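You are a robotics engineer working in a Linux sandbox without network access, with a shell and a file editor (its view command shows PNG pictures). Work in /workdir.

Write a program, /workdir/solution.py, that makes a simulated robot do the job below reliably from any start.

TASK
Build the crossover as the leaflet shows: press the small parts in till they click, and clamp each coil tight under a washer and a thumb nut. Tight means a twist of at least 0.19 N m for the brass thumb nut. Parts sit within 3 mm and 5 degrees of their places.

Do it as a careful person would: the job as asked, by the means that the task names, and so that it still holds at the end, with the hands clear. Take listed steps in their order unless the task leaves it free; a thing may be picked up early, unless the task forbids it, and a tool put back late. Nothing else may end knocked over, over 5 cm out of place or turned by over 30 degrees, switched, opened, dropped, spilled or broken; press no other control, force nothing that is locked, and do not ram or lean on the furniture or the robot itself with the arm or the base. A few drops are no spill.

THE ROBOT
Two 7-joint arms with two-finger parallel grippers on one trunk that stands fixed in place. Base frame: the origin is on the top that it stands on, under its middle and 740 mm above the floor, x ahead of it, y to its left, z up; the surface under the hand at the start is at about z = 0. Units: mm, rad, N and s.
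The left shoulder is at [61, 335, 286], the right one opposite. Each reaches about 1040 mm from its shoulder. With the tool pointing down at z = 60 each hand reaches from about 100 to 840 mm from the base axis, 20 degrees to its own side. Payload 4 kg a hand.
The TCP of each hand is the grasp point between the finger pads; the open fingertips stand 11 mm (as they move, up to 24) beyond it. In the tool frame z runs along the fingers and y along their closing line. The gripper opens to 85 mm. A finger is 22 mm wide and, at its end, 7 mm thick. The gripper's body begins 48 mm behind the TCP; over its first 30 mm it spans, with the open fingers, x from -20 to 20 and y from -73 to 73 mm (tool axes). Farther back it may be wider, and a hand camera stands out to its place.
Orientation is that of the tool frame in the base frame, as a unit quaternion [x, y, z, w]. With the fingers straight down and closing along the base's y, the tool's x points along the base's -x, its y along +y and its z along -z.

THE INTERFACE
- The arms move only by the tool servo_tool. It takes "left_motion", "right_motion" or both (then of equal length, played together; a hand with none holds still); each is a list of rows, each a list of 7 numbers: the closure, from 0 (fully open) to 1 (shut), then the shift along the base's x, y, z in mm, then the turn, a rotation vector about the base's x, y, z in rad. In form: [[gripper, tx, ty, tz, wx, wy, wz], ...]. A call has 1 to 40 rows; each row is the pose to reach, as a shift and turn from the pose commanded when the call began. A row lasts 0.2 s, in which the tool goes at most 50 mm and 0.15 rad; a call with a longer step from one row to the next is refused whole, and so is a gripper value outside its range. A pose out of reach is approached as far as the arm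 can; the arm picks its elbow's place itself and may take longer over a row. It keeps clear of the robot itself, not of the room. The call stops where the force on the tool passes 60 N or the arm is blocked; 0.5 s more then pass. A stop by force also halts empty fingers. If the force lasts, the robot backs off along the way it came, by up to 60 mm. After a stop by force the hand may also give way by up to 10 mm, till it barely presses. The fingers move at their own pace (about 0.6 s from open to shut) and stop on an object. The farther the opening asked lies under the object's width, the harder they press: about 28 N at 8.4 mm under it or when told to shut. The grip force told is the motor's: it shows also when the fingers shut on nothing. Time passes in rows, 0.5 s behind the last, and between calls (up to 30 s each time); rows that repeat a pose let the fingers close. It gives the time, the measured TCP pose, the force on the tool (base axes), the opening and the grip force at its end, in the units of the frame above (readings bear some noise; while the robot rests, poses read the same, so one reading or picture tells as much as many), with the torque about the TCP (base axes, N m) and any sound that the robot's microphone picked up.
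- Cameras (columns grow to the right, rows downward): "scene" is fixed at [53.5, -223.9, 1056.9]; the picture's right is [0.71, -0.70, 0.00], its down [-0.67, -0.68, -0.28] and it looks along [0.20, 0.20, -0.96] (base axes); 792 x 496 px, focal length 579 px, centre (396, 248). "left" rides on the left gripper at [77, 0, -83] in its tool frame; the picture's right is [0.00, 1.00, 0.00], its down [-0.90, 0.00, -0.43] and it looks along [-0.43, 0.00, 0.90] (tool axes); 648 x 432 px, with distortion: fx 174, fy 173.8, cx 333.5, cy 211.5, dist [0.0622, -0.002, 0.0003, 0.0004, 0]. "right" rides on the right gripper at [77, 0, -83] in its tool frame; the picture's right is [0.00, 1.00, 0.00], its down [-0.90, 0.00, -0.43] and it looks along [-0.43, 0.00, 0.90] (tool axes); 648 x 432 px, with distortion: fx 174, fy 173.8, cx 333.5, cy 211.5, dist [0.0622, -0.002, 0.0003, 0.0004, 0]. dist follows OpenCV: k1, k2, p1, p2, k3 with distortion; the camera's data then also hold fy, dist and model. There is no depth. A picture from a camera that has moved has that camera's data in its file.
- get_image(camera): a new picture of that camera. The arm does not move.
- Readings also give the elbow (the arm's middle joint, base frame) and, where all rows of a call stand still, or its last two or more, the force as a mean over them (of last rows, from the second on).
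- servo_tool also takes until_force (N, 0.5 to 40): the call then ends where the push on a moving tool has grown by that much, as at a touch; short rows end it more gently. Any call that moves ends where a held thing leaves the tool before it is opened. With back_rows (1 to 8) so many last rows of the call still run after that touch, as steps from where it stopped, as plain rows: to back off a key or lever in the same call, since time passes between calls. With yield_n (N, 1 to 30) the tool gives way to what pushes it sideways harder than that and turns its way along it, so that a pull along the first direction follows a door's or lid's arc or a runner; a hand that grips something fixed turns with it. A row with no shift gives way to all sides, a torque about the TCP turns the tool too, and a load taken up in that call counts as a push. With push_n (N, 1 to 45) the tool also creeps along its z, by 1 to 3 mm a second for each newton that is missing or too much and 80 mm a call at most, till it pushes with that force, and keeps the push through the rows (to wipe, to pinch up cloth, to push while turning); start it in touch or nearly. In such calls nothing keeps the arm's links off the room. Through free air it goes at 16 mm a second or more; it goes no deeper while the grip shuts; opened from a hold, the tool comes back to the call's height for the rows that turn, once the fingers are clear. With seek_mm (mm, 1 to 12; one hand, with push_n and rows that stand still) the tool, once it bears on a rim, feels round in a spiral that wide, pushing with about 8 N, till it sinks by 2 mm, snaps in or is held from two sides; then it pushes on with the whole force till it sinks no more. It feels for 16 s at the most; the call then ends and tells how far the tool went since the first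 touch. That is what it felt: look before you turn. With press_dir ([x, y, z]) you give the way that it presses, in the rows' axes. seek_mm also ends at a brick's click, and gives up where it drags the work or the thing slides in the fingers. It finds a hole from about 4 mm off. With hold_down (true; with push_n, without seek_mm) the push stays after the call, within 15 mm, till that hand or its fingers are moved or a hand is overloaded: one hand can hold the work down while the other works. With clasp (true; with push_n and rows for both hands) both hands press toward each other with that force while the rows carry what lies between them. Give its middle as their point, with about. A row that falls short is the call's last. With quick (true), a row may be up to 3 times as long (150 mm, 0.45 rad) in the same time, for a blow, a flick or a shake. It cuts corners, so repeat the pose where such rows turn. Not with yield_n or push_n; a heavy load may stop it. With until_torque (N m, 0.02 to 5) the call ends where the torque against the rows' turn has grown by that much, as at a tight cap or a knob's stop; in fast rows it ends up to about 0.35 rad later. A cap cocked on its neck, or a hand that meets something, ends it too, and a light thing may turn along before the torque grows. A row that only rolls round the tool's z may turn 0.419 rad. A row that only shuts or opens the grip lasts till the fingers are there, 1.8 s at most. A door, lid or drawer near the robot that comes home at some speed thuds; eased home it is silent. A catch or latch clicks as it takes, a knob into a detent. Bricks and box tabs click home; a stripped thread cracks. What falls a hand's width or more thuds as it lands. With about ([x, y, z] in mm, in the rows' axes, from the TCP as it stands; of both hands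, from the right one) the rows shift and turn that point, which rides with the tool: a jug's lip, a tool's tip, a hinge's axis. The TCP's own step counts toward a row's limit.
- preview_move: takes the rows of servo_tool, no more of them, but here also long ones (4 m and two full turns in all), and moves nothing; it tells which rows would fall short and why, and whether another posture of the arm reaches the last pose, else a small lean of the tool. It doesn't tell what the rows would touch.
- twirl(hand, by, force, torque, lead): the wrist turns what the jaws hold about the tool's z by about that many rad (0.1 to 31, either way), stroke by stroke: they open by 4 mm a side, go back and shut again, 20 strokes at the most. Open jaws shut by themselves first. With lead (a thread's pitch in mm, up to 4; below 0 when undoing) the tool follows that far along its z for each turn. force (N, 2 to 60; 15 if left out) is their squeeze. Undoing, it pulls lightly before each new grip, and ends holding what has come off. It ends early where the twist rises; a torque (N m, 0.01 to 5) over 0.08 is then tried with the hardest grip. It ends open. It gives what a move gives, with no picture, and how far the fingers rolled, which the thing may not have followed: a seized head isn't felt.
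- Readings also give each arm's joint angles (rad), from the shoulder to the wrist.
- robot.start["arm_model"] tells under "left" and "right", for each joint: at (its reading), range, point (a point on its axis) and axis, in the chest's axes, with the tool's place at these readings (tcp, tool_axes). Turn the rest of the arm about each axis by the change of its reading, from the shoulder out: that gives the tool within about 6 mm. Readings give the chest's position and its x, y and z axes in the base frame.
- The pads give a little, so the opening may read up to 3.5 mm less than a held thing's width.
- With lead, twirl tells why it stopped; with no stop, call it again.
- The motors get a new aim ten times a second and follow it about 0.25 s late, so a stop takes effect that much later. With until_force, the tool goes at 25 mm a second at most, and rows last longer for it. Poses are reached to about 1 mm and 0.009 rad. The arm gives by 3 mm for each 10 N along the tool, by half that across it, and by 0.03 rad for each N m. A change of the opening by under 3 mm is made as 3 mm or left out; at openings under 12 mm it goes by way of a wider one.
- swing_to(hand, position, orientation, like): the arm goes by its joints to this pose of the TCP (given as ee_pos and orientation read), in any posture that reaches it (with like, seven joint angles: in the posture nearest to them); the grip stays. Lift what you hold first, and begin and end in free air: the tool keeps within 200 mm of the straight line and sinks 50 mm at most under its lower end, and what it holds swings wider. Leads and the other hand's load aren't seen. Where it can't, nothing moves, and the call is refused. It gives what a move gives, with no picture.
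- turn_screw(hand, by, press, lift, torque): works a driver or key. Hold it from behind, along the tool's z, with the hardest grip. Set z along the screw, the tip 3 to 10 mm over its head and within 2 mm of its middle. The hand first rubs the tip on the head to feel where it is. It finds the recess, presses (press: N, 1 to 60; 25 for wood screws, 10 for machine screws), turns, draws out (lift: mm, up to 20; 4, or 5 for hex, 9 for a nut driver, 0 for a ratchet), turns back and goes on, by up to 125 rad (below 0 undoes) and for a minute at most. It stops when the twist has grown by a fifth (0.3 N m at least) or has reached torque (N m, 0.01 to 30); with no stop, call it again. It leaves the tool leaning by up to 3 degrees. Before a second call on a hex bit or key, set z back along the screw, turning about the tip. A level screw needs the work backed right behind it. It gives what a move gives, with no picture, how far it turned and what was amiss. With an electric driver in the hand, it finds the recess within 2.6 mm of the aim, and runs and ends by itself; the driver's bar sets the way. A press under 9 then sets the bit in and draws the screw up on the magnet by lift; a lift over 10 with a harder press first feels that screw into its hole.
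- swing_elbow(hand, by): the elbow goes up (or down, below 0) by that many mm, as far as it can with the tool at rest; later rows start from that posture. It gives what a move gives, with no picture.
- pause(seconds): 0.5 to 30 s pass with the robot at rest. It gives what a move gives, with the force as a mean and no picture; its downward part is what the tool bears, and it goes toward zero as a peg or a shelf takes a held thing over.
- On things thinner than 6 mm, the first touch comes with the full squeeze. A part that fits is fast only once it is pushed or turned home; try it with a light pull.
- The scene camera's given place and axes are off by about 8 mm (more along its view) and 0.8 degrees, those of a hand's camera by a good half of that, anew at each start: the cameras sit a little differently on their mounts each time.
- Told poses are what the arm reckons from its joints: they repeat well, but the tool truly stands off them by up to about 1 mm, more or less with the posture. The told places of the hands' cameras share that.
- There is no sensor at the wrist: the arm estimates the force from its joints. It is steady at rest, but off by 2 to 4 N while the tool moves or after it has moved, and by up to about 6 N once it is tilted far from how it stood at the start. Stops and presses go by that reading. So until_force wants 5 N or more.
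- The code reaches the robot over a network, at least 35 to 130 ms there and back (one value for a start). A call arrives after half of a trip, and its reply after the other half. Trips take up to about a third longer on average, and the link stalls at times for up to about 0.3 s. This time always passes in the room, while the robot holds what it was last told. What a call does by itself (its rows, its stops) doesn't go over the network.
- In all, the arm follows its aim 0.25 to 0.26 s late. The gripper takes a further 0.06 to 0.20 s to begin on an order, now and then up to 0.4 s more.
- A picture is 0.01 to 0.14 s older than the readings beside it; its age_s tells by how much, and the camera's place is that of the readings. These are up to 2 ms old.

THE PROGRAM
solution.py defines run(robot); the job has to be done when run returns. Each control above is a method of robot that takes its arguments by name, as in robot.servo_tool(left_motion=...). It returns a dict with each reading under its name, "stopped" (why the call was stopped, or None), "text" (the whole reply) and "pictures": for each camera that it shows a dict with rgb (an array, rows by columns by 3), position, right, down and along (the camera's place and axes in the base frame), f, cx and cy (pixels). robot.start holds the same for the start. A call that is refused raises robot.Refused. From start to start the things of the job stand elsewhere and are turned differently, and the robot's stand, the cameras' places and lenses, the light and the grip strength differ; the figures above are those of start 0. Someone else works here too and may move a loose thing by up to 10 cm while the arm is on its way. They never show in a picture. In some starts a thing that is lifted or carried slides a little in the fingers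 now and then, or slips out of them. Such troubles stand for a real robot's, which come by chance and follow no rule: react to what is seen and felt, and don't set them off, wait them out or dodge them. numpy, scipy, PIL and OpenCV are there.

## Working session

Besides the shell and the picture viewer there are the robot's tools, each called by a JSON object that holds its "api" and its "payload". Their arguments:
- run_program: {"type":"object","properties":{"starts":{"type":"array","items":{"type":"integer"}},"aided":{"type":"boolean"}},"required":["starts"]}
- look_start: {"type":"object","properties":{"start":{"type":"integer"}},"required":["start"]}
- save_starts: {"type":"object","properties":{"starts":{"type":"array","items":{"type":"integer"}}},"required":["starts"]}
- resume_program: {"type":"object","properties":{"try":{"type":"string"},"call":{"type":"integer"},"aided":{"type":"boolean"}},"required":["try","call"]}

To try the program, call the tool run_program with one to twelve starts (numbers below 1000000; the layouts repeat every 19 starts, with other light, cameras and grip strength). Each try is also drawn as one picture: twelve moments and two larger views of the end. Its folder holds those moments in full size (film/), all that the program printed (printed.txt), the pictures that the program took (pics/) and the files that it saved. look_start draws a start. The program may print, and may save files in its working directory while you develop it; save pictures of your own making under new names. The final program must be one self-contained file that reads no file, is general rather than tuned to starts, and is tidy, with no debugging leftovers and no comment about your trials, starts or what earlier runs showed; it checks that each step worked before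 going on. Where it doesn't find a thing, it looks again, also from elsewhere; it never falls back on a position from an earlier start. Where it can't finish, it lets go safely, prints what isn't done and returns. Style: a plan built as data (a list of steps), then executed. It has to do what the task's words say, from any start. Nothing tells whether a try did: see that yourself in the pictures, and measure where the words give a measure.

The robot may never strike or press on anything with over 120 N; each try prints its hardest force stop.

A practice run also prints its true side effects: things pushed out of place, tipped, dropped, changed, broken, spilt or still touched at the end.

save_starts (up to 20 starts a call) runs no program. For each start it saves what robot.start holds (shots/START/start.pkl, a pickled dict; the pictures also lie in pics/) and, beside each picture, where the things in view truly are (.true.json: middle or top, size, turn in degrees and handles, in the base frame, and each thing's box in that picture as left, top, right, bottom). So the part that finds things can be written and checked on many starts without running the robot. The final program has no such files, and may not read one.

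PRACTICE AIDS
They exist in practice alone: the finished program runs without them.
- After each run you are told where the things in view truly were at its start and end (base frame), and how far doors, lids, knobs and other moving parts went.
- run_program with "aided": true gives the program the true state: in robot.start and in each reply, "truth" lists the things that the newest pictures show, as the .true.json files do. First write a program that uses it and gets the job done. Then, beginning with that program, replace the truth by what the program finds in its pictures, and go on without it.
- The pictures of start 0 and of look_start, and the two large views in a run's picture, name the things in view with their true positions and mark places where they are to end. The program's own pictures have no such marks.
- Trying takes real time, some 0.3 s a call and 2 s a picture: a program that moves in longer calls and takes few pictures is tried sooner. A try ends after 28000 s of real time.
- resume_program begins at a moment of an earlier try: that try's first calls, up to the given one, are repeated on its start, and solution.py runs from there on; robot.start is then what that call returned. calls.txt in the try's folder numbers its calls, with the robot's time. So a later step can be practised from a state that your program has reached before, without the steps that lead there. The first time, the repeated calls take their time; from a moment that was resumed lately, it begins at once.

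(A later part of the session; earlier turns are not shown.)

{"api": "run_program", "payload": {"starts": [136,137,138,139,140,141,142,143,144,145,146,147]}}

```text
start 136: the program ran to its end; ended at 1338 s after 502 calls; force stops 0; side effects: none; picture: runs/045_start136/film.png
truly, at the start (base frame, mm): large copper coil middle [499.0, 393.0, 13.0], turned -94.0 degrees; nylon clamp washer middle [461.0, 17.0, 4.0], turned 84.0 degrees; small copper coil middle [321.0, 242.0, 10.0], turned -39.0 degrees; nylon clamp washer middle [318.0, 403.0, 4.0], turned -49.0 degrees; brass thumb nut middle [149.0, 258.0, 8.0], turned 72.0 degrees; brass thumb nut middle [403.0, 336.0, 8.0], turned -141.0 degrees; red capacitor middle [431.0, -85.0, 13.0], turned -177.0 degrees; yellow capacitor middle [217.0, 79.0, 10.0], turned 40.0 degrees; blue capacitor middle [287.0, -176.0, 20.0], turned 117.0 degrees; cartridge fuse middle [458.0, 181.0, 6.0], turned 124.0 degrees; ceramic resistor middle [391.0, -307.0, 7.0], turned -10.0 degrees; ceramic resistor middle [164.0, -35.0, 7.0], turned -21.0 degrees; terminal plug middle [565.0, -181.0, 8.0], turned 120.0 degrees; leaflet middle [589.0, 70.0, 133.0], turned -90.0 degrees; crossover board middle [340.0, 70.0, 27.0], turned -90.0 degrees; scrap tray middle [422.0, 695.0, 14.0], turned -90.0 degrees
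truly, at the end (base frame, mm): large copper coil middle [378.0, 150.0, 25.0], turned -117.0 degrees; nylon clamp washer middle [378.0, 150.0, 42.0], turned 174.0 degrees; small copper coil middle [384.0, -12.0, 22.0], turned -61.0 degrees; nylon clamp washer middle [384.0, -12.0, 36.0], turned -49.0 degrees; brass thumb nut middle [384.0, -12.0, 47.0], turned 135.0 degrees; brass thumb nut middle [378.0, 150.0, 53.0], turned -173.0 degrees; red capacitor middle [398.0, 69.0, 29.0], turned -90.0 degrees; yellow capacitor middle [352.0, 70.0, 26.0], turned 90.0 degrees; blue capacitor middle [311.0, 71.0, 24.0], turned -90.0 degrees; cartridge fuse middle [282.0, -12.0, 22.0], turned 90.0 degrees; ceramic resistor middle [328.0, -12.0, 25.0], turned -90.0 degrees; ceramic resistor middle [319.0, 150.0, 25.0], turned -90.0 degrees; terminal plug middle [273.0, 70.0, 26.0], turned -90.0 degrees; terminal plug middle [276.0, 151.0, 26.0], turned -90.0 degrees; deflector board middle [290.0, -494.0, 50.0], turned 0.0 degrees; beech brace post middle [410.0, -494.0, 50.0], turned 90.0 degrees
The crossover is built.

start 137: the program ran to its end; ended at 1179 s after 467 calls; force stops 0; side effects: none; picture: runs/045_start137/film.png
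truly, at the start (base frame, mm): large copper coil middle [333.0, 247.0, 13.0], turned 89.0 degrees; nylon clamp washer middle [432.0, 355.0, 4.0], turned -145.0 degrees; small copper coil middle [321.0, 337.0, 10.0], turned -169.0 degrees; nylon clamp washer middle [471.0, 306.0, 4.0], turned -2.0 degrees; brass thumb nut middle [267.0, -25.0, 8.0], turned 23.0 degrees; brass thumb nut middle [408.0, 199.0, 8.0], turned -81.0 degrees; red capacitor middle [543.0, -326.0, 13.0], turned 84.0 degrees; yellow capacitor middle [206.0, -135.0, 10.0], turned -76.0 degrees; blue capacitor middle [573.0, -282.0, 8.0], turned 170.0 degrees; cartridge fuse middle [186.0, -264.0, 6.0], turned -7.0 degrees; ceramic resistor middle [478.0, -145.0, 7.0], turned -99.0 degrees; ceramic resistor middle [523.0, -243.0, 7.0], turned -97.0 degrees; terminal plug middle [389.0, -139.0, 8.0], turned 149.0 degrees; terminal plug middle [561.0, -394.0, 8.0], turned 122.0 degrees; leaflet middle [639.0, 29.0, 133.0], turned -89.0 degrees; crossover board middle [390.0, 20.0, 27.0], turned -90.0 degrees
truly, at the end (base frame, mm): large copper coil middle [428.0, 100.0, 25.0], turned 67.0 degrees; nylon clamp washer middle [434.0, -62.0, 36.0], turned -151.0 degrees; small copper coil middle [434.0, -62.0, 22.0], turned 168.0 degrees; nylon clamp washer middle [428.0, 100.0, 42.0], turned -2.0 degrees; brass thumb nut middle [434.0, -62.0, 47.0], turned 179.0 degrees; brass thumb nut middle [428.0, 100.0, 53.0], turned -107.0 degrees; red capacitor middle [448.0, 21.0, 29.0], turned 90.0 degrees; yellow capacitor middle [402.0, 20.0, 26.0], turned 90.0 degrees; blue capacitor middle [361.0, 21.0, 24.0], turned -90.0 degrees; cartridge fuse middle [332.0, -62.0, 22.0], turned -90.0 degrees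; ceramic resistor middle [369.0, 100.0, 25.0], turned -90.0 degrees; ceramic resistor middle [378.0, -62.0, 25.0], turned -90.0 degrees; terminal plug middle [326.0, 101.0, 26.0], turned -90.0 degrees; terminal plug middle [323.0, 20.0, 26.0], turned -90.0 degrees; deflector board middle [340.0, -544.0, 50.0], turned 0.0 degrees; long divider middle [390.0, -508.0, 50.0], turned 0.0 degrees
OUT: the terminal plug slipped out of the fingers
The crossover is built.

start 138: the program ran to its end; ended at 1164 s after 457 calls; force stops 0; side effects: none; picture: runs/045_start138/film.png
truly, at the start (base frame, mm): large copper coil middle [239.0, 112.0, 13.0], turned -73.0 degrees; nylon clamp washer middle [232.0, 201.0, 4.0], turned 65.0 degrees; small copper coil middle [151.0, 332.0, 10.0], turned -115.0 degrees; nylon clamp washer middle [605.0, 296.0, 4.0], turned 127.0 degrees; brass thumb nut middle [259.0, 292.0, 8.0], turned 76.0 degrees; brass thumb nut middle [233.0, 346.0, 8.0], turned -163.0 degrees; red capacitor middle [258.0, 3.0, 13.0], turned -120.0 degrees; yellow capacitor middle [445.0, -274.0, 22.0], turned 83.0 degrees; blue capacitor middle [537.0, -302.0, 8.0], turned -156.0 degrees; cartridge fuse middle [355.0, -318.0, 18.0], turned -2.0 degrees; ceramic resistor middle [147.0, -219.0, 7.0], turned 135.0 degrees; ceramic resistor middle [221.0, -254.0, 7.0], turned 110.0 degrees; terminal plug middle [303.0, -373.0, 8.0], turned -42.0 degrees; terminal plug middle [246.0, -121.0, 8.0], turned -89.0 degrees; leaflet middle [617.0, 40.0, 133.0], turned -89.0 degrees; crossover board middle [390.0, 20.0, 27.0], turned -90.0 degrees
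truly, at the end (base frame, mm): large copper coil middle [428.0, 99.0, 25.0], turned -141.0 degrees; nylon clamp washer middle [428.0, 100.0, 42.0], turned 88.0 degrees; small copper coil middle [434.0, -62.0, 22.0], turned -48.0 degrees; nylon clamp washer middle [433.0, -62.0, 36.0], turned -7.0 degrees; brass thumb nut middle [428.0, 100.0, 53.0], turned 142.0 degrees; brass thumb nut middle [434.0, -62.0, 47.0], turned 13.0 degrees; red capacitor middle [448.0, 21.0, 29.0], turned -90.0 degrees; yellow capacitor middle [402.0, 20.0, 26.0], turned 91.0 degrees; blue capacitor middle [361.0, 21.0, 24.0], turned -90.0 degrees; cartridge fuse middle [332.0, -61.0, 22.0], turned 90.0 degrees; ceramic resistor middle [378.0, -62.0, 24.0], turned 90.0 degrees; ceramic resistor middle [369.0, 100.0, 24.0], turned -90.0 degrees; terminal plug middle [323.0, 20.0, 26.0], turned -90.0 degrees; terminal plug middle [326.0, 100.0, 26.0], turned 90.0 degrees; deflector board middle [340.0, -544.0, 50.0], turned 0.0 degrees; long divider middle [390.0, -508.0, 50.0], turned 0.0 degrees
The crossover is built.

start 139: the program ran to its end; ended at 1190 s after 470 calls; force stops 0; side effects: none; picture: runs/045_start139/film.png
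truly, at the start (base frame, mm): large copper coil middle [403.0, 394.0, 13.0], turned 5.0 degrees; nylon clamp washer middle [419.0, 318.0, 4.0], turned -166.0 degrees; small copper coil middle [296.0, 310.0, 10.0], turned -159.0 degrees; nylon clamp washer middle [246.0, -20.0, 4.0], turned 83.0 degrees; brass thumb nut middle [109.0, 227.0, 8.0], turned 145.0 degrees; brass thumb nut middle [298.0, 189.0, 8.0], turned 138.0 degrees; red capacitor middle [470.0, -370.0, 13.0], turned 65.0 degrees; yellow capacitor middle [463.0, -273.0, 22.0], turned 139.0 degrees; blue capacitor middle [248.0, -72.0, 8.0], turned -62.0 degrees; cartridge fuse middle [338.0, -249.0, 18.0], turned -165.0 degrees; ceramic resistor middle [211.0, -336.0, 7.0], turned 92.0 degrees; ceramic resistor middle [247.0, -150.0, 7.0], turned 93.0 degrees; terminal plug middle [181.0, -180.0, 8.0], turned 4.0 degrees; terminal plug middle [296.0, -345.0, 8.0], turned -53.0 degrees; crossover board middle [390.0, 20.0, 27.0], turned -90.0 degrees; leaflet middle [617.0, 40.0, 133.0], turned -87.0 degrees
truly, at the end (base frame, mm): large copper coil middle [427.0, 100.0, 25.0], turned 163.0 degrees; nylon clamp washer middle [427.0, 100.0, 42.0], turned 127.0 degrees; small copper coil middle [434.0, -62.0, 22.0], turned -92.0 degrees; nylon clamp washer middle [434.0, -62.0, 36.0], turned 60.0 degrees; brass thumb nut middle [434.0, -62.0, 47.0], turned -172.0 degrees; brass thumb nut middle [428.0, 100.0, 53.0], turned 133.0 degrees; red capacitor middle [448.0, 21.0, 29.0], turned 90.0 degrees; yellow capacitor middle [402.0, 20.0, 26.0], turned -90.0 degrees; blue capacitor middle [361.0, 21.0, 24.0], turned -90.0 degrees; cartridge fuse middle [332.0, -62.0, 22.0], turned -90.0 degrees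; ceramic resistor middle [378.0, -62.0, 24.0], turned -90.0 degrees; ceramic resistor middle [369.0, 100.0, 24.0], turned -90.0 degrees; terminal plug middle [326.0, 100.0, 26.0], turned -90.0 degrees; terminal plug middle [323.0, 20.0, 26.0], turned 90.0 degrees; deflector board middle [340.0, -544.0, 50.0], turned 0.0 degrees; long divider middle [390.0, -508.0, 50.0], turned 0.0 degrees
The crossover is built.

start 140: the program ran to its end; ended at 1210 s after 471 calls; force stops 0; side effects: none; picture: runs/045_start140/film.png
truly, at the start (base frame, mm): large copper coil middle [252.0, 63.0, 13.0], turned -59.0 degrees; nylon clamp washer middle [305.0, 384.0, 4.0], turned -145.0 degrees; small copper coil middle [309.0, 201.0, 10.0], turned 149.0 degrees; nylon clamp washer middle [177.0, 325.0, 4.0], turned 163.0 degrees; brass thumb nut middle [474.0, 316.0, 8.0], turned -99.0 degrees; brass thumb nut middle [449.0, 215.0, 8.0], turned 137.0 degrees; red capacitor middle [430.0, -355.0, 13.0], turned 150.0 degrees; yellow capacitor middle [479.0, -285.0, 22.0], turned -94.0 degrees; blue capacitor middle [447.0, -224.0, 20.0], turned 179.0 degrees; cartridge fuse middle [374.0, -144.0, 6.0], turned -117.0 degrees; ceramic resistor middle [173.0, -313.0, 7.0], turned 20.0 degrees; ceramic resistor middle [76.0, -130.0, 7.0], turned 88.0 degrees; terminal plug middle [574.0, -372.0, 8.0], turned 48.0 degrees; terminal plug middle [604.0, -231.0, 8.0], turned 131.0 degrees; spine board middle [390.0, -436.0, 50.0], turned 0.0 degrees; end board middle [390.0, -472.0, 50.0], turned 0.0 degrees
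truly, at the end (base frame, mm): large copper coil middle [429.0, 100.0, 25.0], turned -81.0 degrees; nylon clamp washer middle [434.0, -62.0, 36.0], turned -169.0 degrees; small copper coil middle [434.0, -62.0, 22.0], turned 127.0 degrees; nylon clamp washer middle [429.0, 101.0, 42.0], turned -152.0 degrees; brass thumb nut middle [434.0, -62.0, 47.0], turned 35.0 degrees; brass thumb nut middle [428.0, 100.0, 53.0], turned 44.0 degrees; red capacitor middle [448.0, 20.0, 29.0], turned -90.0 degrees; yellow capacitor middle [402.0, 20.0, 26.0], turned -90.0 degrees; blue capacitor middle [361.0, 21.0, 24.0], turned -90.0 degrees; cartridge fuse middle [332.0, -61.0, 22.0], turned -90.0 degrees; ceramic resistor middle [378.0, -62.0, 24.0], turned -90.0 degrees; ceramic resistor middle [369.0, 100.0, 24.0], turned -90.0 degrees; terminal plug middle [323.0, 21.0, 26.0], turned -90.0 degrees; terminal plug middle [326.0, 100.0, 26.0], turned -90.0 degrees; deflector board middle [340.0, -544.0, 50.0], turned 0.0 degrees; long divider middle [390.0, -508.0, 50.0], turned 0.0 degrees
The crossover is built.

start 141: the program ran to its end; ended at 1350 s after 737 calls; force stops 0; side effects: none; picture: runs/045_start141/film.png
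truly, at the start (base frame, mm): large copper coil middle [94.0, 65.0, 13.0], turned -164.0 degrees; nylon clamp washer middle [223.0, 174.0, 4.0], turned -174.0 degrees; small copper coil middle [249.0, 340.0, 10.0], turned -86.0 degrees; nylon clamp washer middle [195.0, 39.0, 4.0], turned 41.0 degrees; brass thumb nut middle [319.0, 405.0, 8.0], turned 159.0 degrees; brass thumb nut middle [166.0, 196.0, 8.0], turned -149.0 degrees; red capacitor middle [408.0, -388.0, 13.0], turned -2.0 degrees; yellow capacitor middle [209.0, -354.0, 10.0], turned 88.0 degrees; blue capacitor middle [496.0, -309.0, 8.0], turned -114.0 degrees; cartridge fuse middle [233.0, 17.0, 6.0], turned 51.0 degrees; ceramic resistor middle [179.0, -148.0, 7.0], turned -99.0 degrees; ceramic resistor middle [477.0, -169.0, 7.0], turned 149.0 degrees; terminal plug middle [117.0, -4.0, 8.0], turned -143.0 degrees; terminal plug middle [255.0, -363.0, 8.0], turned -105.0 degrees; leaflet middle [568.0, 95.0, 133.0], turned -99.0 degrees; spine board middle [340.0, -436.0, 50.0], turned 0.0 degrees
truly, at the end (base frame, mm): large copper coil middle [94.0, 65.0, 13.0], turned -164.0 degrees; nylon clamp washer middle [223.0, 174.0, 4.0], turned -174.0 degrees; small copper coil middle [249.0, 340.0, 10.0], turned -86.0 degrees; nylon clamp washer middle [195.0, 39.0, 4.0], turned 41.0 degrees; brass thumb nut middle [319.0, 405.0, 8.0], turned 159.0 degrees; brass thumb nut middle [166.0, 196.0, 8.0], turned -149.0 degrees; red capacitor middle [388.0, 19.0, 31.0], turned 91.0 degrees; yellow capacitor middle [342.0, 19.0, 31.0], turned 91.0 degrees; blue capacitor middle [301.0, 19.0, 31.0], turned 91.0 degrees; cartridge fuse middle [274.0, -65.0, 31.0], turned 91.0 degrees; ceramic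 resistor middle [308.0, 98.0, 30.0], turned -89.0 degrees; ceramic resistor middle [320.0, -64.0, 30.0], turned 91.0 degrees; terminal plug middle [210.0, -18.0, 8.0], turned 180.0 degrees; terminal plug middle [255.0, -363.0, 8.0], turned -105.0 degrees; deflector board middle [290.0, -544.0, 50.0], turned 0.0 degrees; long divider middle [340.0, -508.0, 50.0], turned 0.0 degrees
IN: the terminal plug doesn't click in
IN: the terminal plug slipped out of the fingers
IN: the terminal plug doesn't find its way in
IN: the terminal plug doesn't find its way in
IN: the terminal plug doesn't find its way in
IN: the terminal plug doesn't find its way in
IN: the fingers met something on the way down to the terminal plug
IN: the terminal plug doesn't find its way in
Stopped: the terminal plug could not be fitted
Not done: terminal plug at IN
Not done: terminal plug at OUT
Not done: large coil at left stud
Not done: small coil at right stud
Not done: washer at left stud
Not done: washer at right stud
Not done: thumb nut at left stud
Not done: thumb nut at right stud

start 142: the program ran to its end; ended at 1204 s after 451 calls; force stops 0; side effects: none; picture: runs/045_start142/film.png
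truly, at the start (base frame, mm): large copper coil middle [316.0, 241.0, 13.0], turned 82.0 degrees; nylon clamp washer middle [192.0, 218.0, 4.0], turned 82.0 degrees; small copper coil middle [221.0, 363.0, 10.0], turned 2.0 degrees; nylon clamp washer middle [439.0, 311.0, 4.0], turned -7.0 degrees; brass thumb nut middle [471.0, 419.0, 8.0], turned -116.0 degrees; brass thumb nut middle [189.0, 60.0, 8.0], turned 25.0 degrees; red capacitor middle [257.0, -92.0, 13.0], turned 90.0 degrees; yellow capacitor middle [197.0, -56.0, 10.0], turned -92.0 degrees; blue capacitor middle [346.0, -182.0, 20.0], turned 95.0 degrees; cartridge fuse middle [469.0, -74.0, 6.0], turned 99.0 degrees; ceramic resistor middle [321.0, -311.0, 7.0], turned -66.0 degrees; ceramic resistor middle [521.0, -237.0, 7.0], turned 126.0 degrees; terminal plug middle [380.0, -321.0, 8.0], turned -60.0 degrees; terminal plug middle [603.0, -277.0, 8.0], turned 126.0 degrees; leaflet middle [594.0, 46.0, 133.0], turned -90.0 degrees; crossover board middle [340.0, 70.0, 27.0], turned -90.0 degrees
truly, at the end (base frame, mm): large copper coil middle [377.0, 150.0, 25.0], turned 60.0 degrees; nylon clamp washer middle [383.0, -11.0, 36.0], turned 172.0 degrees; small copper coil middle [384.0, -11.0, 22.0], turned 92.0 degrees; nylon clamp washer middle [377.0, 150.0, 42.0], turned -74.0 degrees; brass thumb nut middle [384.0, -12.0, 47.0], turned 16.0 degrees; brass thumb nut middle [378.0, 150.0, 53.0], turned -66.0 degrees; red capacitor middle [398.0, 71.0, 29.0], turned 90.0 degrees; yellow capacitor middle [352.0, 70.0, 26.0], turned -90.0 degrees; blue capacitor middle [311.0, 71.0, 24.0], turned -90.0 degrees; cartridge fuse middle [282.0, -11.0, 22.0], turned -90.0 degrees; ceramic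 resistor middle [328.0, -12.0, 24.0], turned -90.0 degrees; ceramic resistor middle [319.0, 150.0, 25.0], turned -90.0 degrees; terminal plug middle [276.0, 150.0, 26.0], turned -90.0 degrees; terminal plug middle [273.0, 70.0, 26.0], turned -90.0 degrees; deflector board middle [290.0, -494.0, 50.0], turned 0.0 degrees; beech brace post middle [410.0, -494.0, 50.0], turned 90.0 degrees
The crossover is built.

start 143: the program ran to its end; ended at 1269 s after 485 calls; force stops 0; side effects: none; picture: runs/045_start143/film.png
truly, at the start (base frame, mm): large copper coil middle [482.0, 282.0, 13.0], turned -178.0 degrees; nylon clamp washer middle [309.0, 249.0, 4.0], turned 41.0 degrees; small copper coil middle [265.0, 147.0, 10.0], turned 66.0 degrees; nylon clamp washer middle [270.0, 355.0, 4.0], turned -45.0 degrees; brass thumb nut middle [405.0, 266.0, 8.0], turned -67.0 degrees; brass thumb nut middle [357.0, 180.0, 8.0], turned 31.0 degrees; red capacitor middle [409.0, -313.0, 25.0], turned 22.0 degrees; yellow capacitor middle [311.0, -288.0, 22.0], turned 166.0 degrees; blue capacitor middle [252.0, -419.0, 8.0], turned 24.0 degrees; cartridge fuse middle [161.0, -45.0, 6.0], turned 105.0 degrees; ceramic resistor middle [563.0, -377.0, 7.0], turned -11.0 degrees; ceramic resistor middle [356.0, -419.0, 7.0], turned -138.0 degrees; terminal plug middle [199.0, -197.0, 8.0], turned 28.0 degrees; terminal plug middle [175.0, -338.0, 8.0], turned 123.0 degrees; leaflet middle [567.0, -25.0, 133.0], turned -87.0 degrees; crossover board middle [340.0, -30.0, 27.0], turned -90.0 degrees
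truly, at the end (base frame, mm): large copper coil middle [378.0, 51.0, 25.0], turned 137.0 degrees; nylon clamp washer middle [378.0, 51.0, 42.0], turned 41.0 degrees; small copper coil middle [383.0, -112.0, 22.0], turned 62.0 degrees; nylon clamp washer middle [383.0, -112.0, 36.0], turned 23.0 degrees; brass thumb nut middle [384.0, -112.0, 47.0], turned 62.0 degrees; brass thumb nut middle [378.0, 50.0, 53.0], turned -66.0 degrees; red capacitor middle [398.0, -29.0, 29.0], turned 90.0 degrees; yellow capacitor middle [352.0, -30.0, 26.0], turned -90.0 degrees; blue capacitor middle [311.0, -30.0, 24.0], turned -90.0 degrees; cartridge fuse middle [282.0, -111.0, 22.0], turned 90.0 degrees; ceramic resistor middle [328.0, -112.0, 24.0], turned -90.0 degrees; ceramic resistor middle [319.0, 51.0, 24.0], turned -90.0 degrees; terminal plug middle [273.0, -30.0, 26.0], turned -90.0 degrees; terminal plug middle [276.0, 50.0, 26.0], turned -90.0 degrees; deflector board middle [290.0, -594.0, 50.0], turned 0.0 degrees; tall thumb nut middle [399.0, 782.0, 79.0], turned -90.0 degrees
The crossover is built.

start 144: the program ran to its end; ended at 1368 s after 525 calls; force stops 0; side effects: none; picture: runs/045_start144/film.png
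truly, at the start (base frame, mm): large copper coil middle [251.0, 324.0, 13.0], turned 31.0 degrees; nylon clamp washer middle [150.0, 47.0, 4.0], turned -59.0 degrees; small copper coil middle [430.0, 459.0, 10.0], turned -15.0 degrees; nylon clamp washer middle [48.0, 238.0, 4.0], turned -32.0 degrees; brass thumb nut middle [353.0, 318.0, 8.0], turned 51.0 degrees; brass thumb nut middle [176.0, 232.0, 8.0], turned -105.0 degrees; red capacitor middle [512.0, -237.0, 13.0], turned 103.0 degrees; yellow capacitor middle [281.0, -226.0, 22.0], turned 173.0 degrees; blue capacitor middle [185.0, 95.0, 8.0], turned 179.0 degrees; cartridge fuse middle [299.0, -337.0, 6.0], turned -12.0 degrees; ceramic resistor middle [169.0, -29.0, 7.0], turned 51.0 degrees; ceramic resistor middle [128.0, -229.0, 7.0], turned -161.0 degrees; terminal plug middle [136.0, -159.0, 8.0], turned -38.0 degrees; terminal plug middle [78.0, -23.0, 8.0], turned 122.0 degrees; leaflet middle [579.0, 34.0, 133.0], turned -93.0 degrees; crossover board middle [340.0, 70.0, 27.0], turned -90.0 degrees
truly, at the end (base frame, mm): large copper coil middle [377.0, 150.0, 25.0], turned 121.0 degrees; nylon clamp washer middle [377.0, 150.0, 42.0], turned -37.0 degrees; small copper coil middle [383.0, -12.0, 22.0], turned -112.0 degrees; nylon clamp washer middle [383.0, -12.0, 36.0], turned 46.0 degrees; brass thumb nut middle [378.0, 150.0, 53.0], turned -42.0 degrees; brass thumb nut middle [384.0, -12.0, 47.0], turned -39.0 degrees; red capacitor middle [398.0, 71.0, 29.0], turned -90.0 degrees; yellow capacitor middle [352.0, 70.0, 26.0], turned 90.0 degrees; blue capacitor middle [311.0, 69.0, 24.0], turned 90.0 degrees; cartridge fuse middle [282.0, -13.0, 22.0], turned -90.0 degrees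; ceramic resistor middle [319.0, 150.0, 25.0], turned 90.0 degrees; ceramic resistor middle [328.0, -12.0, 25.0], turned -90.0 degrees; terminal plug middle [273.0, 70.0, 26.0], turned -90.0 degrees; terminal plug middle [276.0, 150.0, 26.0], turned 90.0 degrees; deflector board middle [290.0, -494.0, 50.0], turned 0.0 degrees; beech brace post middle [410.0, -494.0, 50.0], turned 90.0 degrees
right stud: the fingers didn't get the washer squarely
The crossover is built.

start 145: the program ran to its end; ended at 1378 s after 552 calls; force stops 0; side effects: none; picture: runs/045_start145/film.png
truly, at the start (base frame, mm): large copper coil middle [205.0, 391.0, 13.0], turned -135.0 degrees; nylon clamp washer middle [78.0, -71.0, 4.0], turned -109.0 degrees; nylon clamp washer middle [174.0, 315.0, 4.0], turned 45.0 degrees; brass thumb nut middle [204.0, 190.0, 8.0], turned -25.0 degrees; brass thumb nut middle [112.0, 150.0, 8.0], turned -135.0 degrees; red capacitor middle [613.0, -98.0, 13.0], turned -114.0 degrees; yellow capacitor middle [549.0, -232.0, 10.0], turned 37.0 degrees; blue capacitor middle [330.0, -295.0, 8.0], turned 174.0 degrees; cartridge fuse middle [626.0, -182.0, 6.0], turned 86.0 degrees; ceramic resistor middle [525.0, -306.0, 7.0], turned 129.0 degrees; ceramic resistor middle [463.0, -37.0, 7.0], turned -168.0 degrees; terminal plug middle [156.0, -197.0, 8.0], turned -172.0 degrees; terminal plug middle [316.0, -361.0, 8.0], turned -122.0 degrees; leaflet middle [444.0, 181.0, 133.0], turned -45.0 degrees; crossover board middle [262.0, 7.0, 27.0], turned -45.0 degrees; spine board middle [584.0, -315.0, 50.0], turned 45.0 degrees
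truly, at the end (base frame, mm): large copper coil middle [232.0, 91.0, 25.0], turned 111.0 degrees; nylon clamp washer middle [232.0, 90.0, 42.0], turned -131.0 degrees; small copper coil middle [351.0, -19.0, 22.0], turned 64.0 degrees; nylon clamp washer middle [350.0, -20.0, 36.0], turned 0.0 degrees; brass thumb nut middle [232.0, 91.0, 53.0], turned 41.0 degrees; brass thumb nut middle [351.0, -20.0, 47.0], turned 43.0 degrees; red capacitor middle [302.0, 49.0, 29.0], turned -45.0 degrees; yellow capacitor middle [270.0, 16.0, 26.0], turned -45.0 degrees; blue capacitor middle [240.0, -12.0, 24.0], turned -45.0 degrees; cartridge fuse middle [279.0, -92.0, 22.0], turned 135.0 degrees; ceramic resistor middle [311.0, -59.0, 24.0], turned -45.0 degrees; ceramic resistor middle [190.0, 49.0, 24.0], turned -45.0 degrees; terminal plug middle [160.0, 19.0, 26.0], turned -45.0 degrees; terminal plug middle [214.0, -40.0, 26.0], turned 135.0 degrees
3.3 uF: the blue capacitor slipped out of the fingers
left stud: the right hand stopped: stopped in row 3 (right hand): the held thing left the tool; the commanded pose is now the measured one
left stud: the large coil slipped out of the fingers
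The crossover is built.

start 146: the program ran to its end; ended at 1569 s after 620 calls; force stops 0; side effects: none; picture: runs/045_start146/film.png
truly, at the start (base frame, mm): large copper coil middle [351.0, 200.0, 13.0], turned -33.0 degrees; nylon clamp washer middle [156.0, 129.0, 4.0], turned 115.0 degrees; small copper coil middle [93.0, 42.0, 10.0], turned -49.0 degrees; nylon clamp washer middle [492.0, 350.0, 4.0], turned 169.0 degrees; brass thumb nut middle [291.0, 322.0, 8.0], turned 94.0 degrees; brass thumb nut middle [421.0, 237.0, 8.0], turned -67.0 degrees; red capacitor middle [362.0, -385.0, 13.0], turned 47.0 degrees; yellow capacitor middle [440.0, -382.0, 10.0], turned -97.0 degrees; blue capacitor middle [480.0, -318.0, 8.0], turned -29.0 degrees; cartridge fuse middle [194.0, -362.0, 6.0], turned -74.0 degrees; ceramic resistor middle [471.0, 84.0, 7.0], turned -82.0 degrees; terminal plug middle [210.0, 18.0, 8.0], turned -159.0 degrees; terminal plug middle [135.0, -60.0, 8.0], turned 8.0 degrees; leaflet middle [594.0, 79.0, 133.0], turned -90.0 degrees; crossover board middle [340.0, 20.0, 27.0], turned -90.0 degrees; spine board middle [340.0, -436.0, 50.0], turned 0.0 degrees
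truly, at the end (base frame, mm): large copper coil middle [377.0, 100.0, 25.0], turned -55.0 degrees; nylon clamp washer middle [378.0, 100.0, 42.0], turned -155.0 degrees; small copper coil middle [383.0, -62.0, 22.0], turned -117.0 degrees; nylon clamp washer middle [383.0, -62.0, 36.0], turned 79.0 degrees; brass thumb nut middle [384.0, -62.0, 47.0], turned 137.0 degrees; brass thumb nut middle [378.0, 100.0, 53.0], turned -90.0 degrees; red capacitor middle [398.0, 19.0, 29.0], turned -90.0 degrees; yellow capacitor middle [352.0, 20.0, 26.0], turned -90.0 degrees; blue capacitor middle [311.0, 21.0, 24.0], turned -90.0 degrees; cartridge fuse middle [282.0, -62.0, 22.0], turned -90.0 degrees; ceramic resistor middle [319.0, 100.0, 24.0], turned -90.0 degrees; ceramic resistor middle [328.0, -62.0, 24.0], turned -90.0 degrees; terminal plug middle [276.0, 100.0, 26.0], turned -90.0 degrees; terminal plug middle [273.0, 20.0, 26.0], turned -90.0 degrees; deflector board middle [290.0, -544.0, 50.0], turned 0.0 degrees; long divider middle [340.0, -508.0, 50.0], turned 0.0 degrees
The crossover is built.

start 147: the program ran to its end; ended at 1130 s after 445 calls; force stops 0; side effects: none; picture: runs/045_start147/film.png
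truly, at the start (base frame, mm): large copper coil middle [203.0, 72.0, 13.0], turned -156.0 degrees; nylon clamp washer middle [210.0, 458.0, 4.0], turned -97.0 degrees; small copper coil middle [532.0, 469.0, 10.0], turned -31.0 degrees; nylon clamp washer middle [305.0, 293.0, 4.0], turned -42.0 degrees; brass thumb nut middle [471.0, 286.0, 8.0], turned 59.0 degrees; brass thumb nut middle [508.0, 395.0, 8.0], turned -81.0 degrees; red capacitor middle [235.0, -16.0, 13.0], turned 74.0 degrees; yellow capacitor middle [406.0, -254.0, 10.0], turned 145.0 degrees; blue capacitor middle [296.0, -145.0, 20.0], turned 87.0 degrees; cartridge fuse middle [457.0, -157.0, 18.0], turned 109.0 degrees; ceramic resistor middle [182.0, -65.0, 7.0], turned 89.0 degrees; ceramic resistor middle [203.0, -177.0, 7.0], turned -102.0 degrees; terminal plug middle [652.0, -192.0, 8.0], turned 95.0 degrees; terminal plug middle [319.0, -265.0, 8.0], turned 7.0 degrees; leaflet middle [644.0, 126.0, 133.0], turned -89.0 degrees; spine board middle [390.0, -336.0, 50.0], turned 0.0 degrees
truly, at the end (base frame, mm): large copper coil middle [427.0, 200.0, 25.0], turned -156.0 degrees; nylon clamp washer middle [434.0, 38.0, 36.0], turned -47.0 degrees; small copper coil middle [434.0, 38.0, 22.0], turned -76.0 degrees; nylon clamp washer middle [427.0, 200.0, 42.0], turned 48.0 degrees; brass thumb nut middle [428.0, 200.0, 53.0], turned -40.0 degrees; brass thumb nut middle [434.0, 38.0, 47.0], turned 0.0 degrees; red capacitor middle [448.0, 121.0, 29.0], turned 90.0 degrees; yellow capacitor middle [402.0, 120.0, 26.0], turned -90.0 degrees; blue capacitor middle [361.0, 121.0, 24.0], turned 90.0 degrees; cartridge fuse middle [332.0, 39.0, 22.0], turned -90.0 degrees; ceramic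 resistor middle [369.0, 200.0, 24.0], turned 90.0 degrees; ceramic resistor middle [378.0, 38.0, 25.0], turned -90.0 degrees; terminal plug middle [323.0, 120.0, 26.0], turned -90.0 degrees; terminal plug middle [326.0, 201.0, 26.0], turned 90.0 degrees; mortised side panel middle [390.0, -670.0, 8.0], turned -90.0 degrees; deflector board middle [340.0, -444.0, 50.0], turned 0.0 degrees
The crossover is built.
```

```bash
cd /workdir; ls runs/045_start141 runs/045_start141/film; ls runs/045_start141/pics | wc -l; ls runs/045_start141/pics | grep png | tr '\n' ' '; head -c 1500 runs/045_start141/calls.txt; cat runs/045_start141/printed.txt
```

```text
runs/045_start141:
calls.txt
film
film.png
pics
printed.txt
solution.py

runs/045_start141/film:
00_0s.png
01_48s.png
02_97s.png
03_149s.png
04_214s.png
05_298s.png
06_482s.png
07_663s.png
08_869s.png
09_1024s.png
10_1200s.png
11_1350s.png
184
000_left.png 000_right.png 000_scene.png 004_left.png 007_right.png 014_left.png 016_left.png 019_left.png 021_left.png 024_left.png 026_left.png 033_right.png 036_right.png 038_right.png 041_right.png 043_right.png 046_right.png 049_right.png 052_right.png 054_right.png 056_right.png 060_right.png 067_left.png 072_left.png 074_left.png 077_left.png 086_right.png 097_right.png 117_left.png 127_left.png 147_right.png 168_left.png 177_left.png 193_left.png 211_left.png 220_left.png 237_right.png 258_left.png 268_left.png 282_left.png 291_left.png 307_left.png 322_left.png 337_left.png 385_left.png 387_left.png 389_left.png 391_left.png 393_left.png 395_left.png 397_left.png 399_left.png 401_left.png 404_left.png 408_left.png 425_left.png 435_left.png 481_left.png 483_left.png 485_left.png 487_left.png 489_left.png 493_left.png 502_left.png 546_left.png 548_left.png 550_left.png 552_left.png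 554_left.png 558_left.png 569_left.png 619_left.png 621_left.png 623_left.png 625_left.png 627_left.png 631_left.png 640_left.png 684_left.png 686_left.png 688_left.png 690_left.png 692_left.png 696_left.png 715_left.png 724_left.png 726_left.png 728_left.png 730_left.png 732_left.png 738_left.png 751_left.png 1 0.8 s servo_tool
2 2.0 s servo_tool
3 3.8 s servo_tool
4 3.9 s get_image
5 6.4 s servo_tool
6 6.5 s get_image
7 9.8 s swing_to
8 12.6 s swing_to
9 16.4 s swing_to
10 19.2 s swing_to
11 19.3 s get_image
12 22.9 s swing_to
13 23.0 s get_image
14 27.4 s swing_to
15 27.6 s get_image
16 31.2 s swing_to
17 31.3 s get_image
18 33.3 s swing_to
19 33.4 s get_image
20 37.5 s swing_to
21 37.6 s get_image
22 48.0 s swing_to
23 51.1 s swing_to
24 55.2 s swing_to
25 59.3 s swing_to
26 59.4 s get_image
27 62.6 s swing_to
28 62.7 s get_image
29 66.7 s swing_to
30 66.8 s get_image
31 70.3 s swing_to
32 70.4 s get_image
33 72.4 s swing_to
34 72.5 s get_image
35 76.7 s swing_to
36 76.8 s get_image
37 87.9 s swing_to
38 88.0 s get_image
39 96.9 s swing_to
40 97.0 s get_image
41 99.3 s swing_to
42 99.4 s get_image
43 101.6 s swing_to
44 101.7 s get_image
45 103.5 s swing_to
46 105.2 s swing_to
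47 105.3 s get_image
48 109.9 s swing_to
49 114.4 s swing_to
50 119.0 s swing_to
51 123.6 s swing_to
52 123.7 s get_image
53 132.3 s swing_to
54 140.8 s swing_to
55 141.0 s get_image
56 146.2 s swing_to
57 146.3 s get_image
58 148.8 s swing_to
59 148.9 s get_image
60 156.8 s swing_to
61 160.2 s swing_to
62 161.6 s servo_tool
63 165.3 s swing_to
64 169.1 s swing_to
65 170.1 s servo_tool
66 170.2 s get_image
67 171.9 s servo_tool
68 173.9 s servo_tool
69 174.9 s servo_tool
70 176.1 s servo_tool
71 177.1 s servo_tool
72 181.7 s swing_to
73 186.4 s swing_to
74 187.4 s servo_tool
75 187.5 s get_image
76 188.4 IN: the terminal plug doesn't click in
IN: the terminal plug slipped out of the fingers
IN: the terminal plug doesn't find its way in
IN: the terminal plug doesn't find its way in
IN: the terminal plug doesn't find its way in
IN: the terminal plug doesn't find its way in
IN: the fingers met something on the way down to the terminal plug
IN: the terminal plug doesn't find its way in
Stopped: the terminal plug could not be fitted
Not done: terminal plug at IN
Not done: terminal plug at OUT
Not done: large coil at left stud
Not done: small coil at right stud
Not done: washer at left stud
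Not done: washer at right stud
Not done: thumb nut at left stud
Not done: thumb nut at right stud
```

View /workdir/runs/045_start141/film.png

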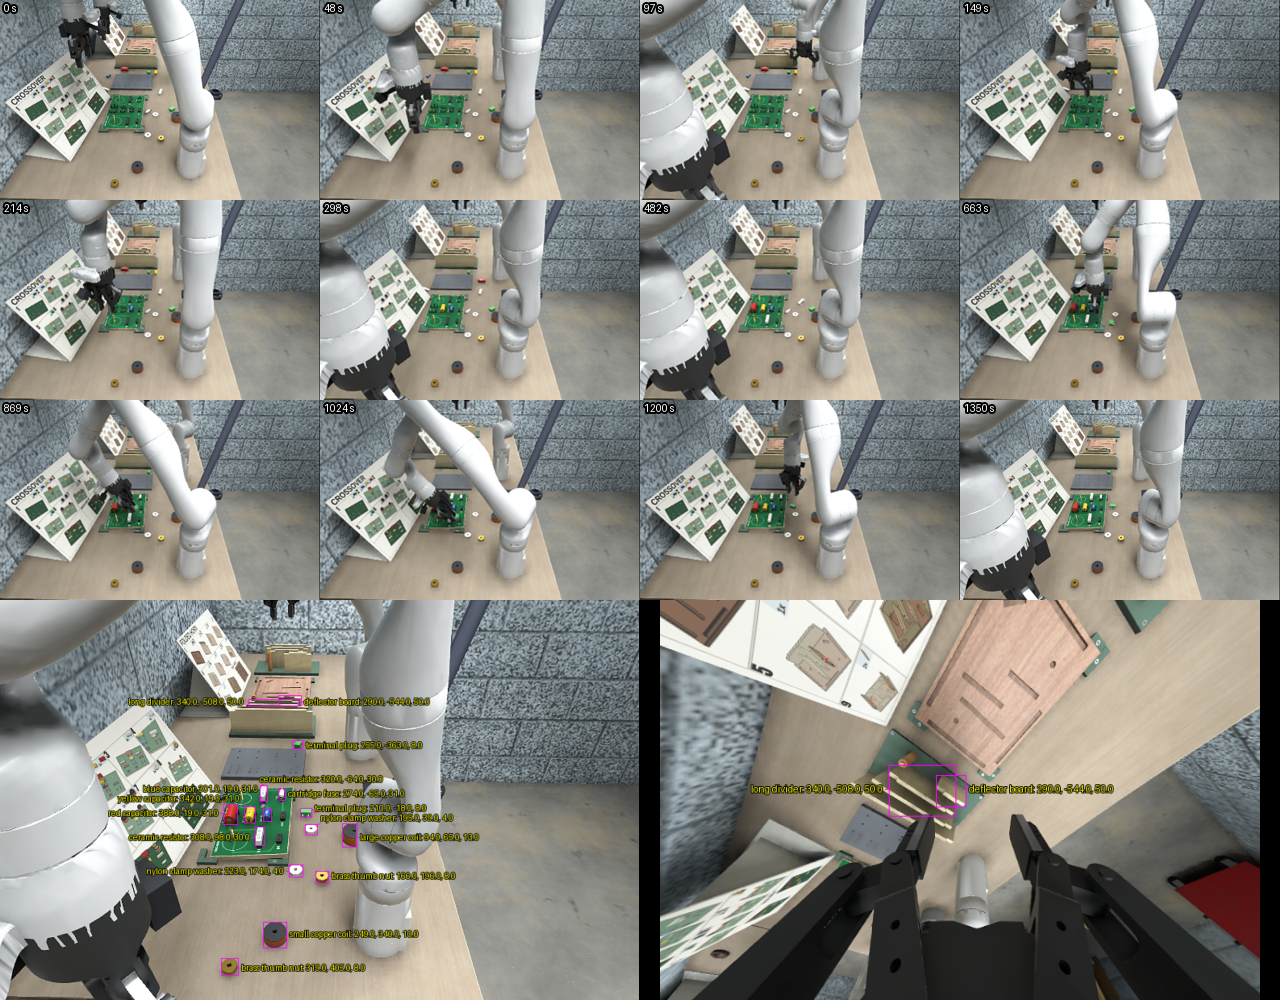

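```bash
cd /workdir; grep -n get_image runs/045_start141/calls.txt | awk '{printf "%s(%s) ", $1,$2}' | sed 's/[0-9]*://g'; echo; sed -n 295,385p runs/045_start141/calls.txt | tr '\n' ';'; cat runs/045_start141/pics/337_left.json; python3 - <<'EOF'
import cv2,numpy as np
R='runs/045_start141/pics/'
ims=[cv2.resize(cv2.imread(R+f'{n}_left.png'),None,fx=1,fy=1) for n in (307,322,337,385,387,389)]
cv2.imwrite('v/a.png',np.vstack([np.hstack(ims[i:i+2]) for i in (0,2,4)]))
EOF
```

```text
4(3.9) 6(6.5) 11(19.3) 13(23.0) 15(27.6) 17(31.3) 19(33.4) 21(37.6) 26(59.4) 28(62.7) 30(66.8) 32(70.4) 34(72.5) 36(76.8) 38(88.0) 40(97.0) 42(99.4) 44(101.7) 47(105.3) 52(123.7) 55(141.0) 57(146.3) 59(148.9) 66(170.2) 75(187.5) 93(221.5) 102(234.7) 119(268.4) 138(306.8) 146(322.2) 161(346.5) 177(387.8) 185(408.0) 201(442.5) 220(492.4) 229(510.8) 243(531.0) 251(542.0) 266(566.2) 281(593.5) 294(611.8) 340(678.8) 342(680.5) 344(684.0) 346(685.8) 348(687.4) 350(692.6) 352(694.1) 354(695.7) 356(697.4) 358(699.0) 362(711.2) 378(744.9) 388(765.1) 432(832.8) 434(834.1) 436(835.9) 438(837.3) 440(839.1) 444(852.0) 452(870.3) 495(937.7) 497(939.0) 499(940.8) 501(942.4) 503(944.1) 507(956.0) 517(975.5) 566(1047.2) 568(1048.6) 570(1050.4) 572(1051.8) 574(1053.6) 578(1065.6) 586(1084.2) 629(1151.6) 631(1152.9) 633(1154.6) 635(1156.1) 637(1157.8) 641(1173.1) 659(1211.5) 668(1230.3) 670(1231.9) 672(1233.6) 674(1235.7) 676(1237.4) 682(1258.3) 694(1278.9) 
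295 612.7 s servo_tool;296 614.2 s servo_tool;297 615.9 s servo_tool;298 616.7 s servo_tool;299 618.1 s servo_tool;300 619.7 s servo_tool;301 620.5 s servo_tool;302 622.0 s servo_tool;303 623.6 s servo_tool;304 624.4 s servo_tool;305 625.9 s servo_tool;306 627.5 s servo_tool;307 628.3 s servo_tool;308 629.8 s servo_tool;309 631.4 s servo_tool;310 632.2 s servo_tool;311 633.6 s servo_tool;312 635.3 s servo_tool;313 636.1 s servo_tool;314 637.5 s servo_tool;315 639.1 s servo_tool;316 639.9 s servo_tool;317 641.3 s servo_tool;318 642.9 s servo_tool;319 643.8 s servo_tool;320 645.2 s servo_tool;321 646.8 s servo_tool;322 647.6 s servo_tool;323 649.7 s servo_tool;324 651.4 s servo_tool;325 652.4 s servo_tool;326 653.6 s servo_tool;327 655.2 s servo_tool;328 656.0 s servo_tool;329 659.4 s servo_tool;330 662.0 s servo_tool;331 663.0 s servo_tool;332 664.6 s servo_tool;333 665.4 s servo_tool;334 668.0 s servo_tool;335 669.1 s servo_tool;336 670.9 s servo_tool;337 672.5 s swing_to;338 677.3 s swing_to;339 678.7 s servo_tool;340 678.8 s get_image;341 680.4 s swing_to;342 680.5 s get_image;343 683.9 s swing_to;344 684.0 s get_image;345 685.6 s swing_to;346 685.8 s get_image;347 687.3 s swing_to;348 687.4 s get_image;349 692.5 s swing_to;350 692.6 s get_image;351 694.0 s swing_to;352 694.1 s get_image;353 695.6 s swing_to;354 695.7 s get_image;355 697.3 s swing_to;356 697.4 s get_image;357 698.9 s swing_to;358 699.0 s get_image;359 705.7 s servo_tool;360 710.1 s swing_to;361 711.1 s servo_tool;362 711.2 s get_image;363 713.0 s servo_tool;364 715.2 s servo_tool;365 716.9 s servo_tool;366 718.3 s servo_tool;367 719.4 s servo_tool;368 724.1 s swing_to;369 725.1 s servo_tool;370 727.7 s servo_tool;371 728.9 s servo_tool;372 730.1 s servo_tool;373 731.5 s servo_tool;374 732.6 s servo_tool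;375 738.2 s swing_to;376 743.8 s swing_to;377 744.8 s servo_tool;378 744.9 s get_image;379 746.5 s servo_tool;380 748.5 s servo_tool;381 749.7 s servo_tool;382 750.9 s servo_tool;383 752.3 s servo_tool;384 753.4 s servo_tool;385 754.2 s servo_tool;{"position": [405.6, 99.7, 75.9], "right": [0.0023, -1.0, 0.0034], "down": [-0.4568, 0.002, 0.8896], "along": [-0.8896, -0.0036, -0.4568], "f": 174.0, "cx": 333.5, "cy": 211.5, "fy": 173.8, "dist": [0.0622, -0.002, 0.0003, 0.0004, 0], "model": "radial", "age_s": 0.114}
```

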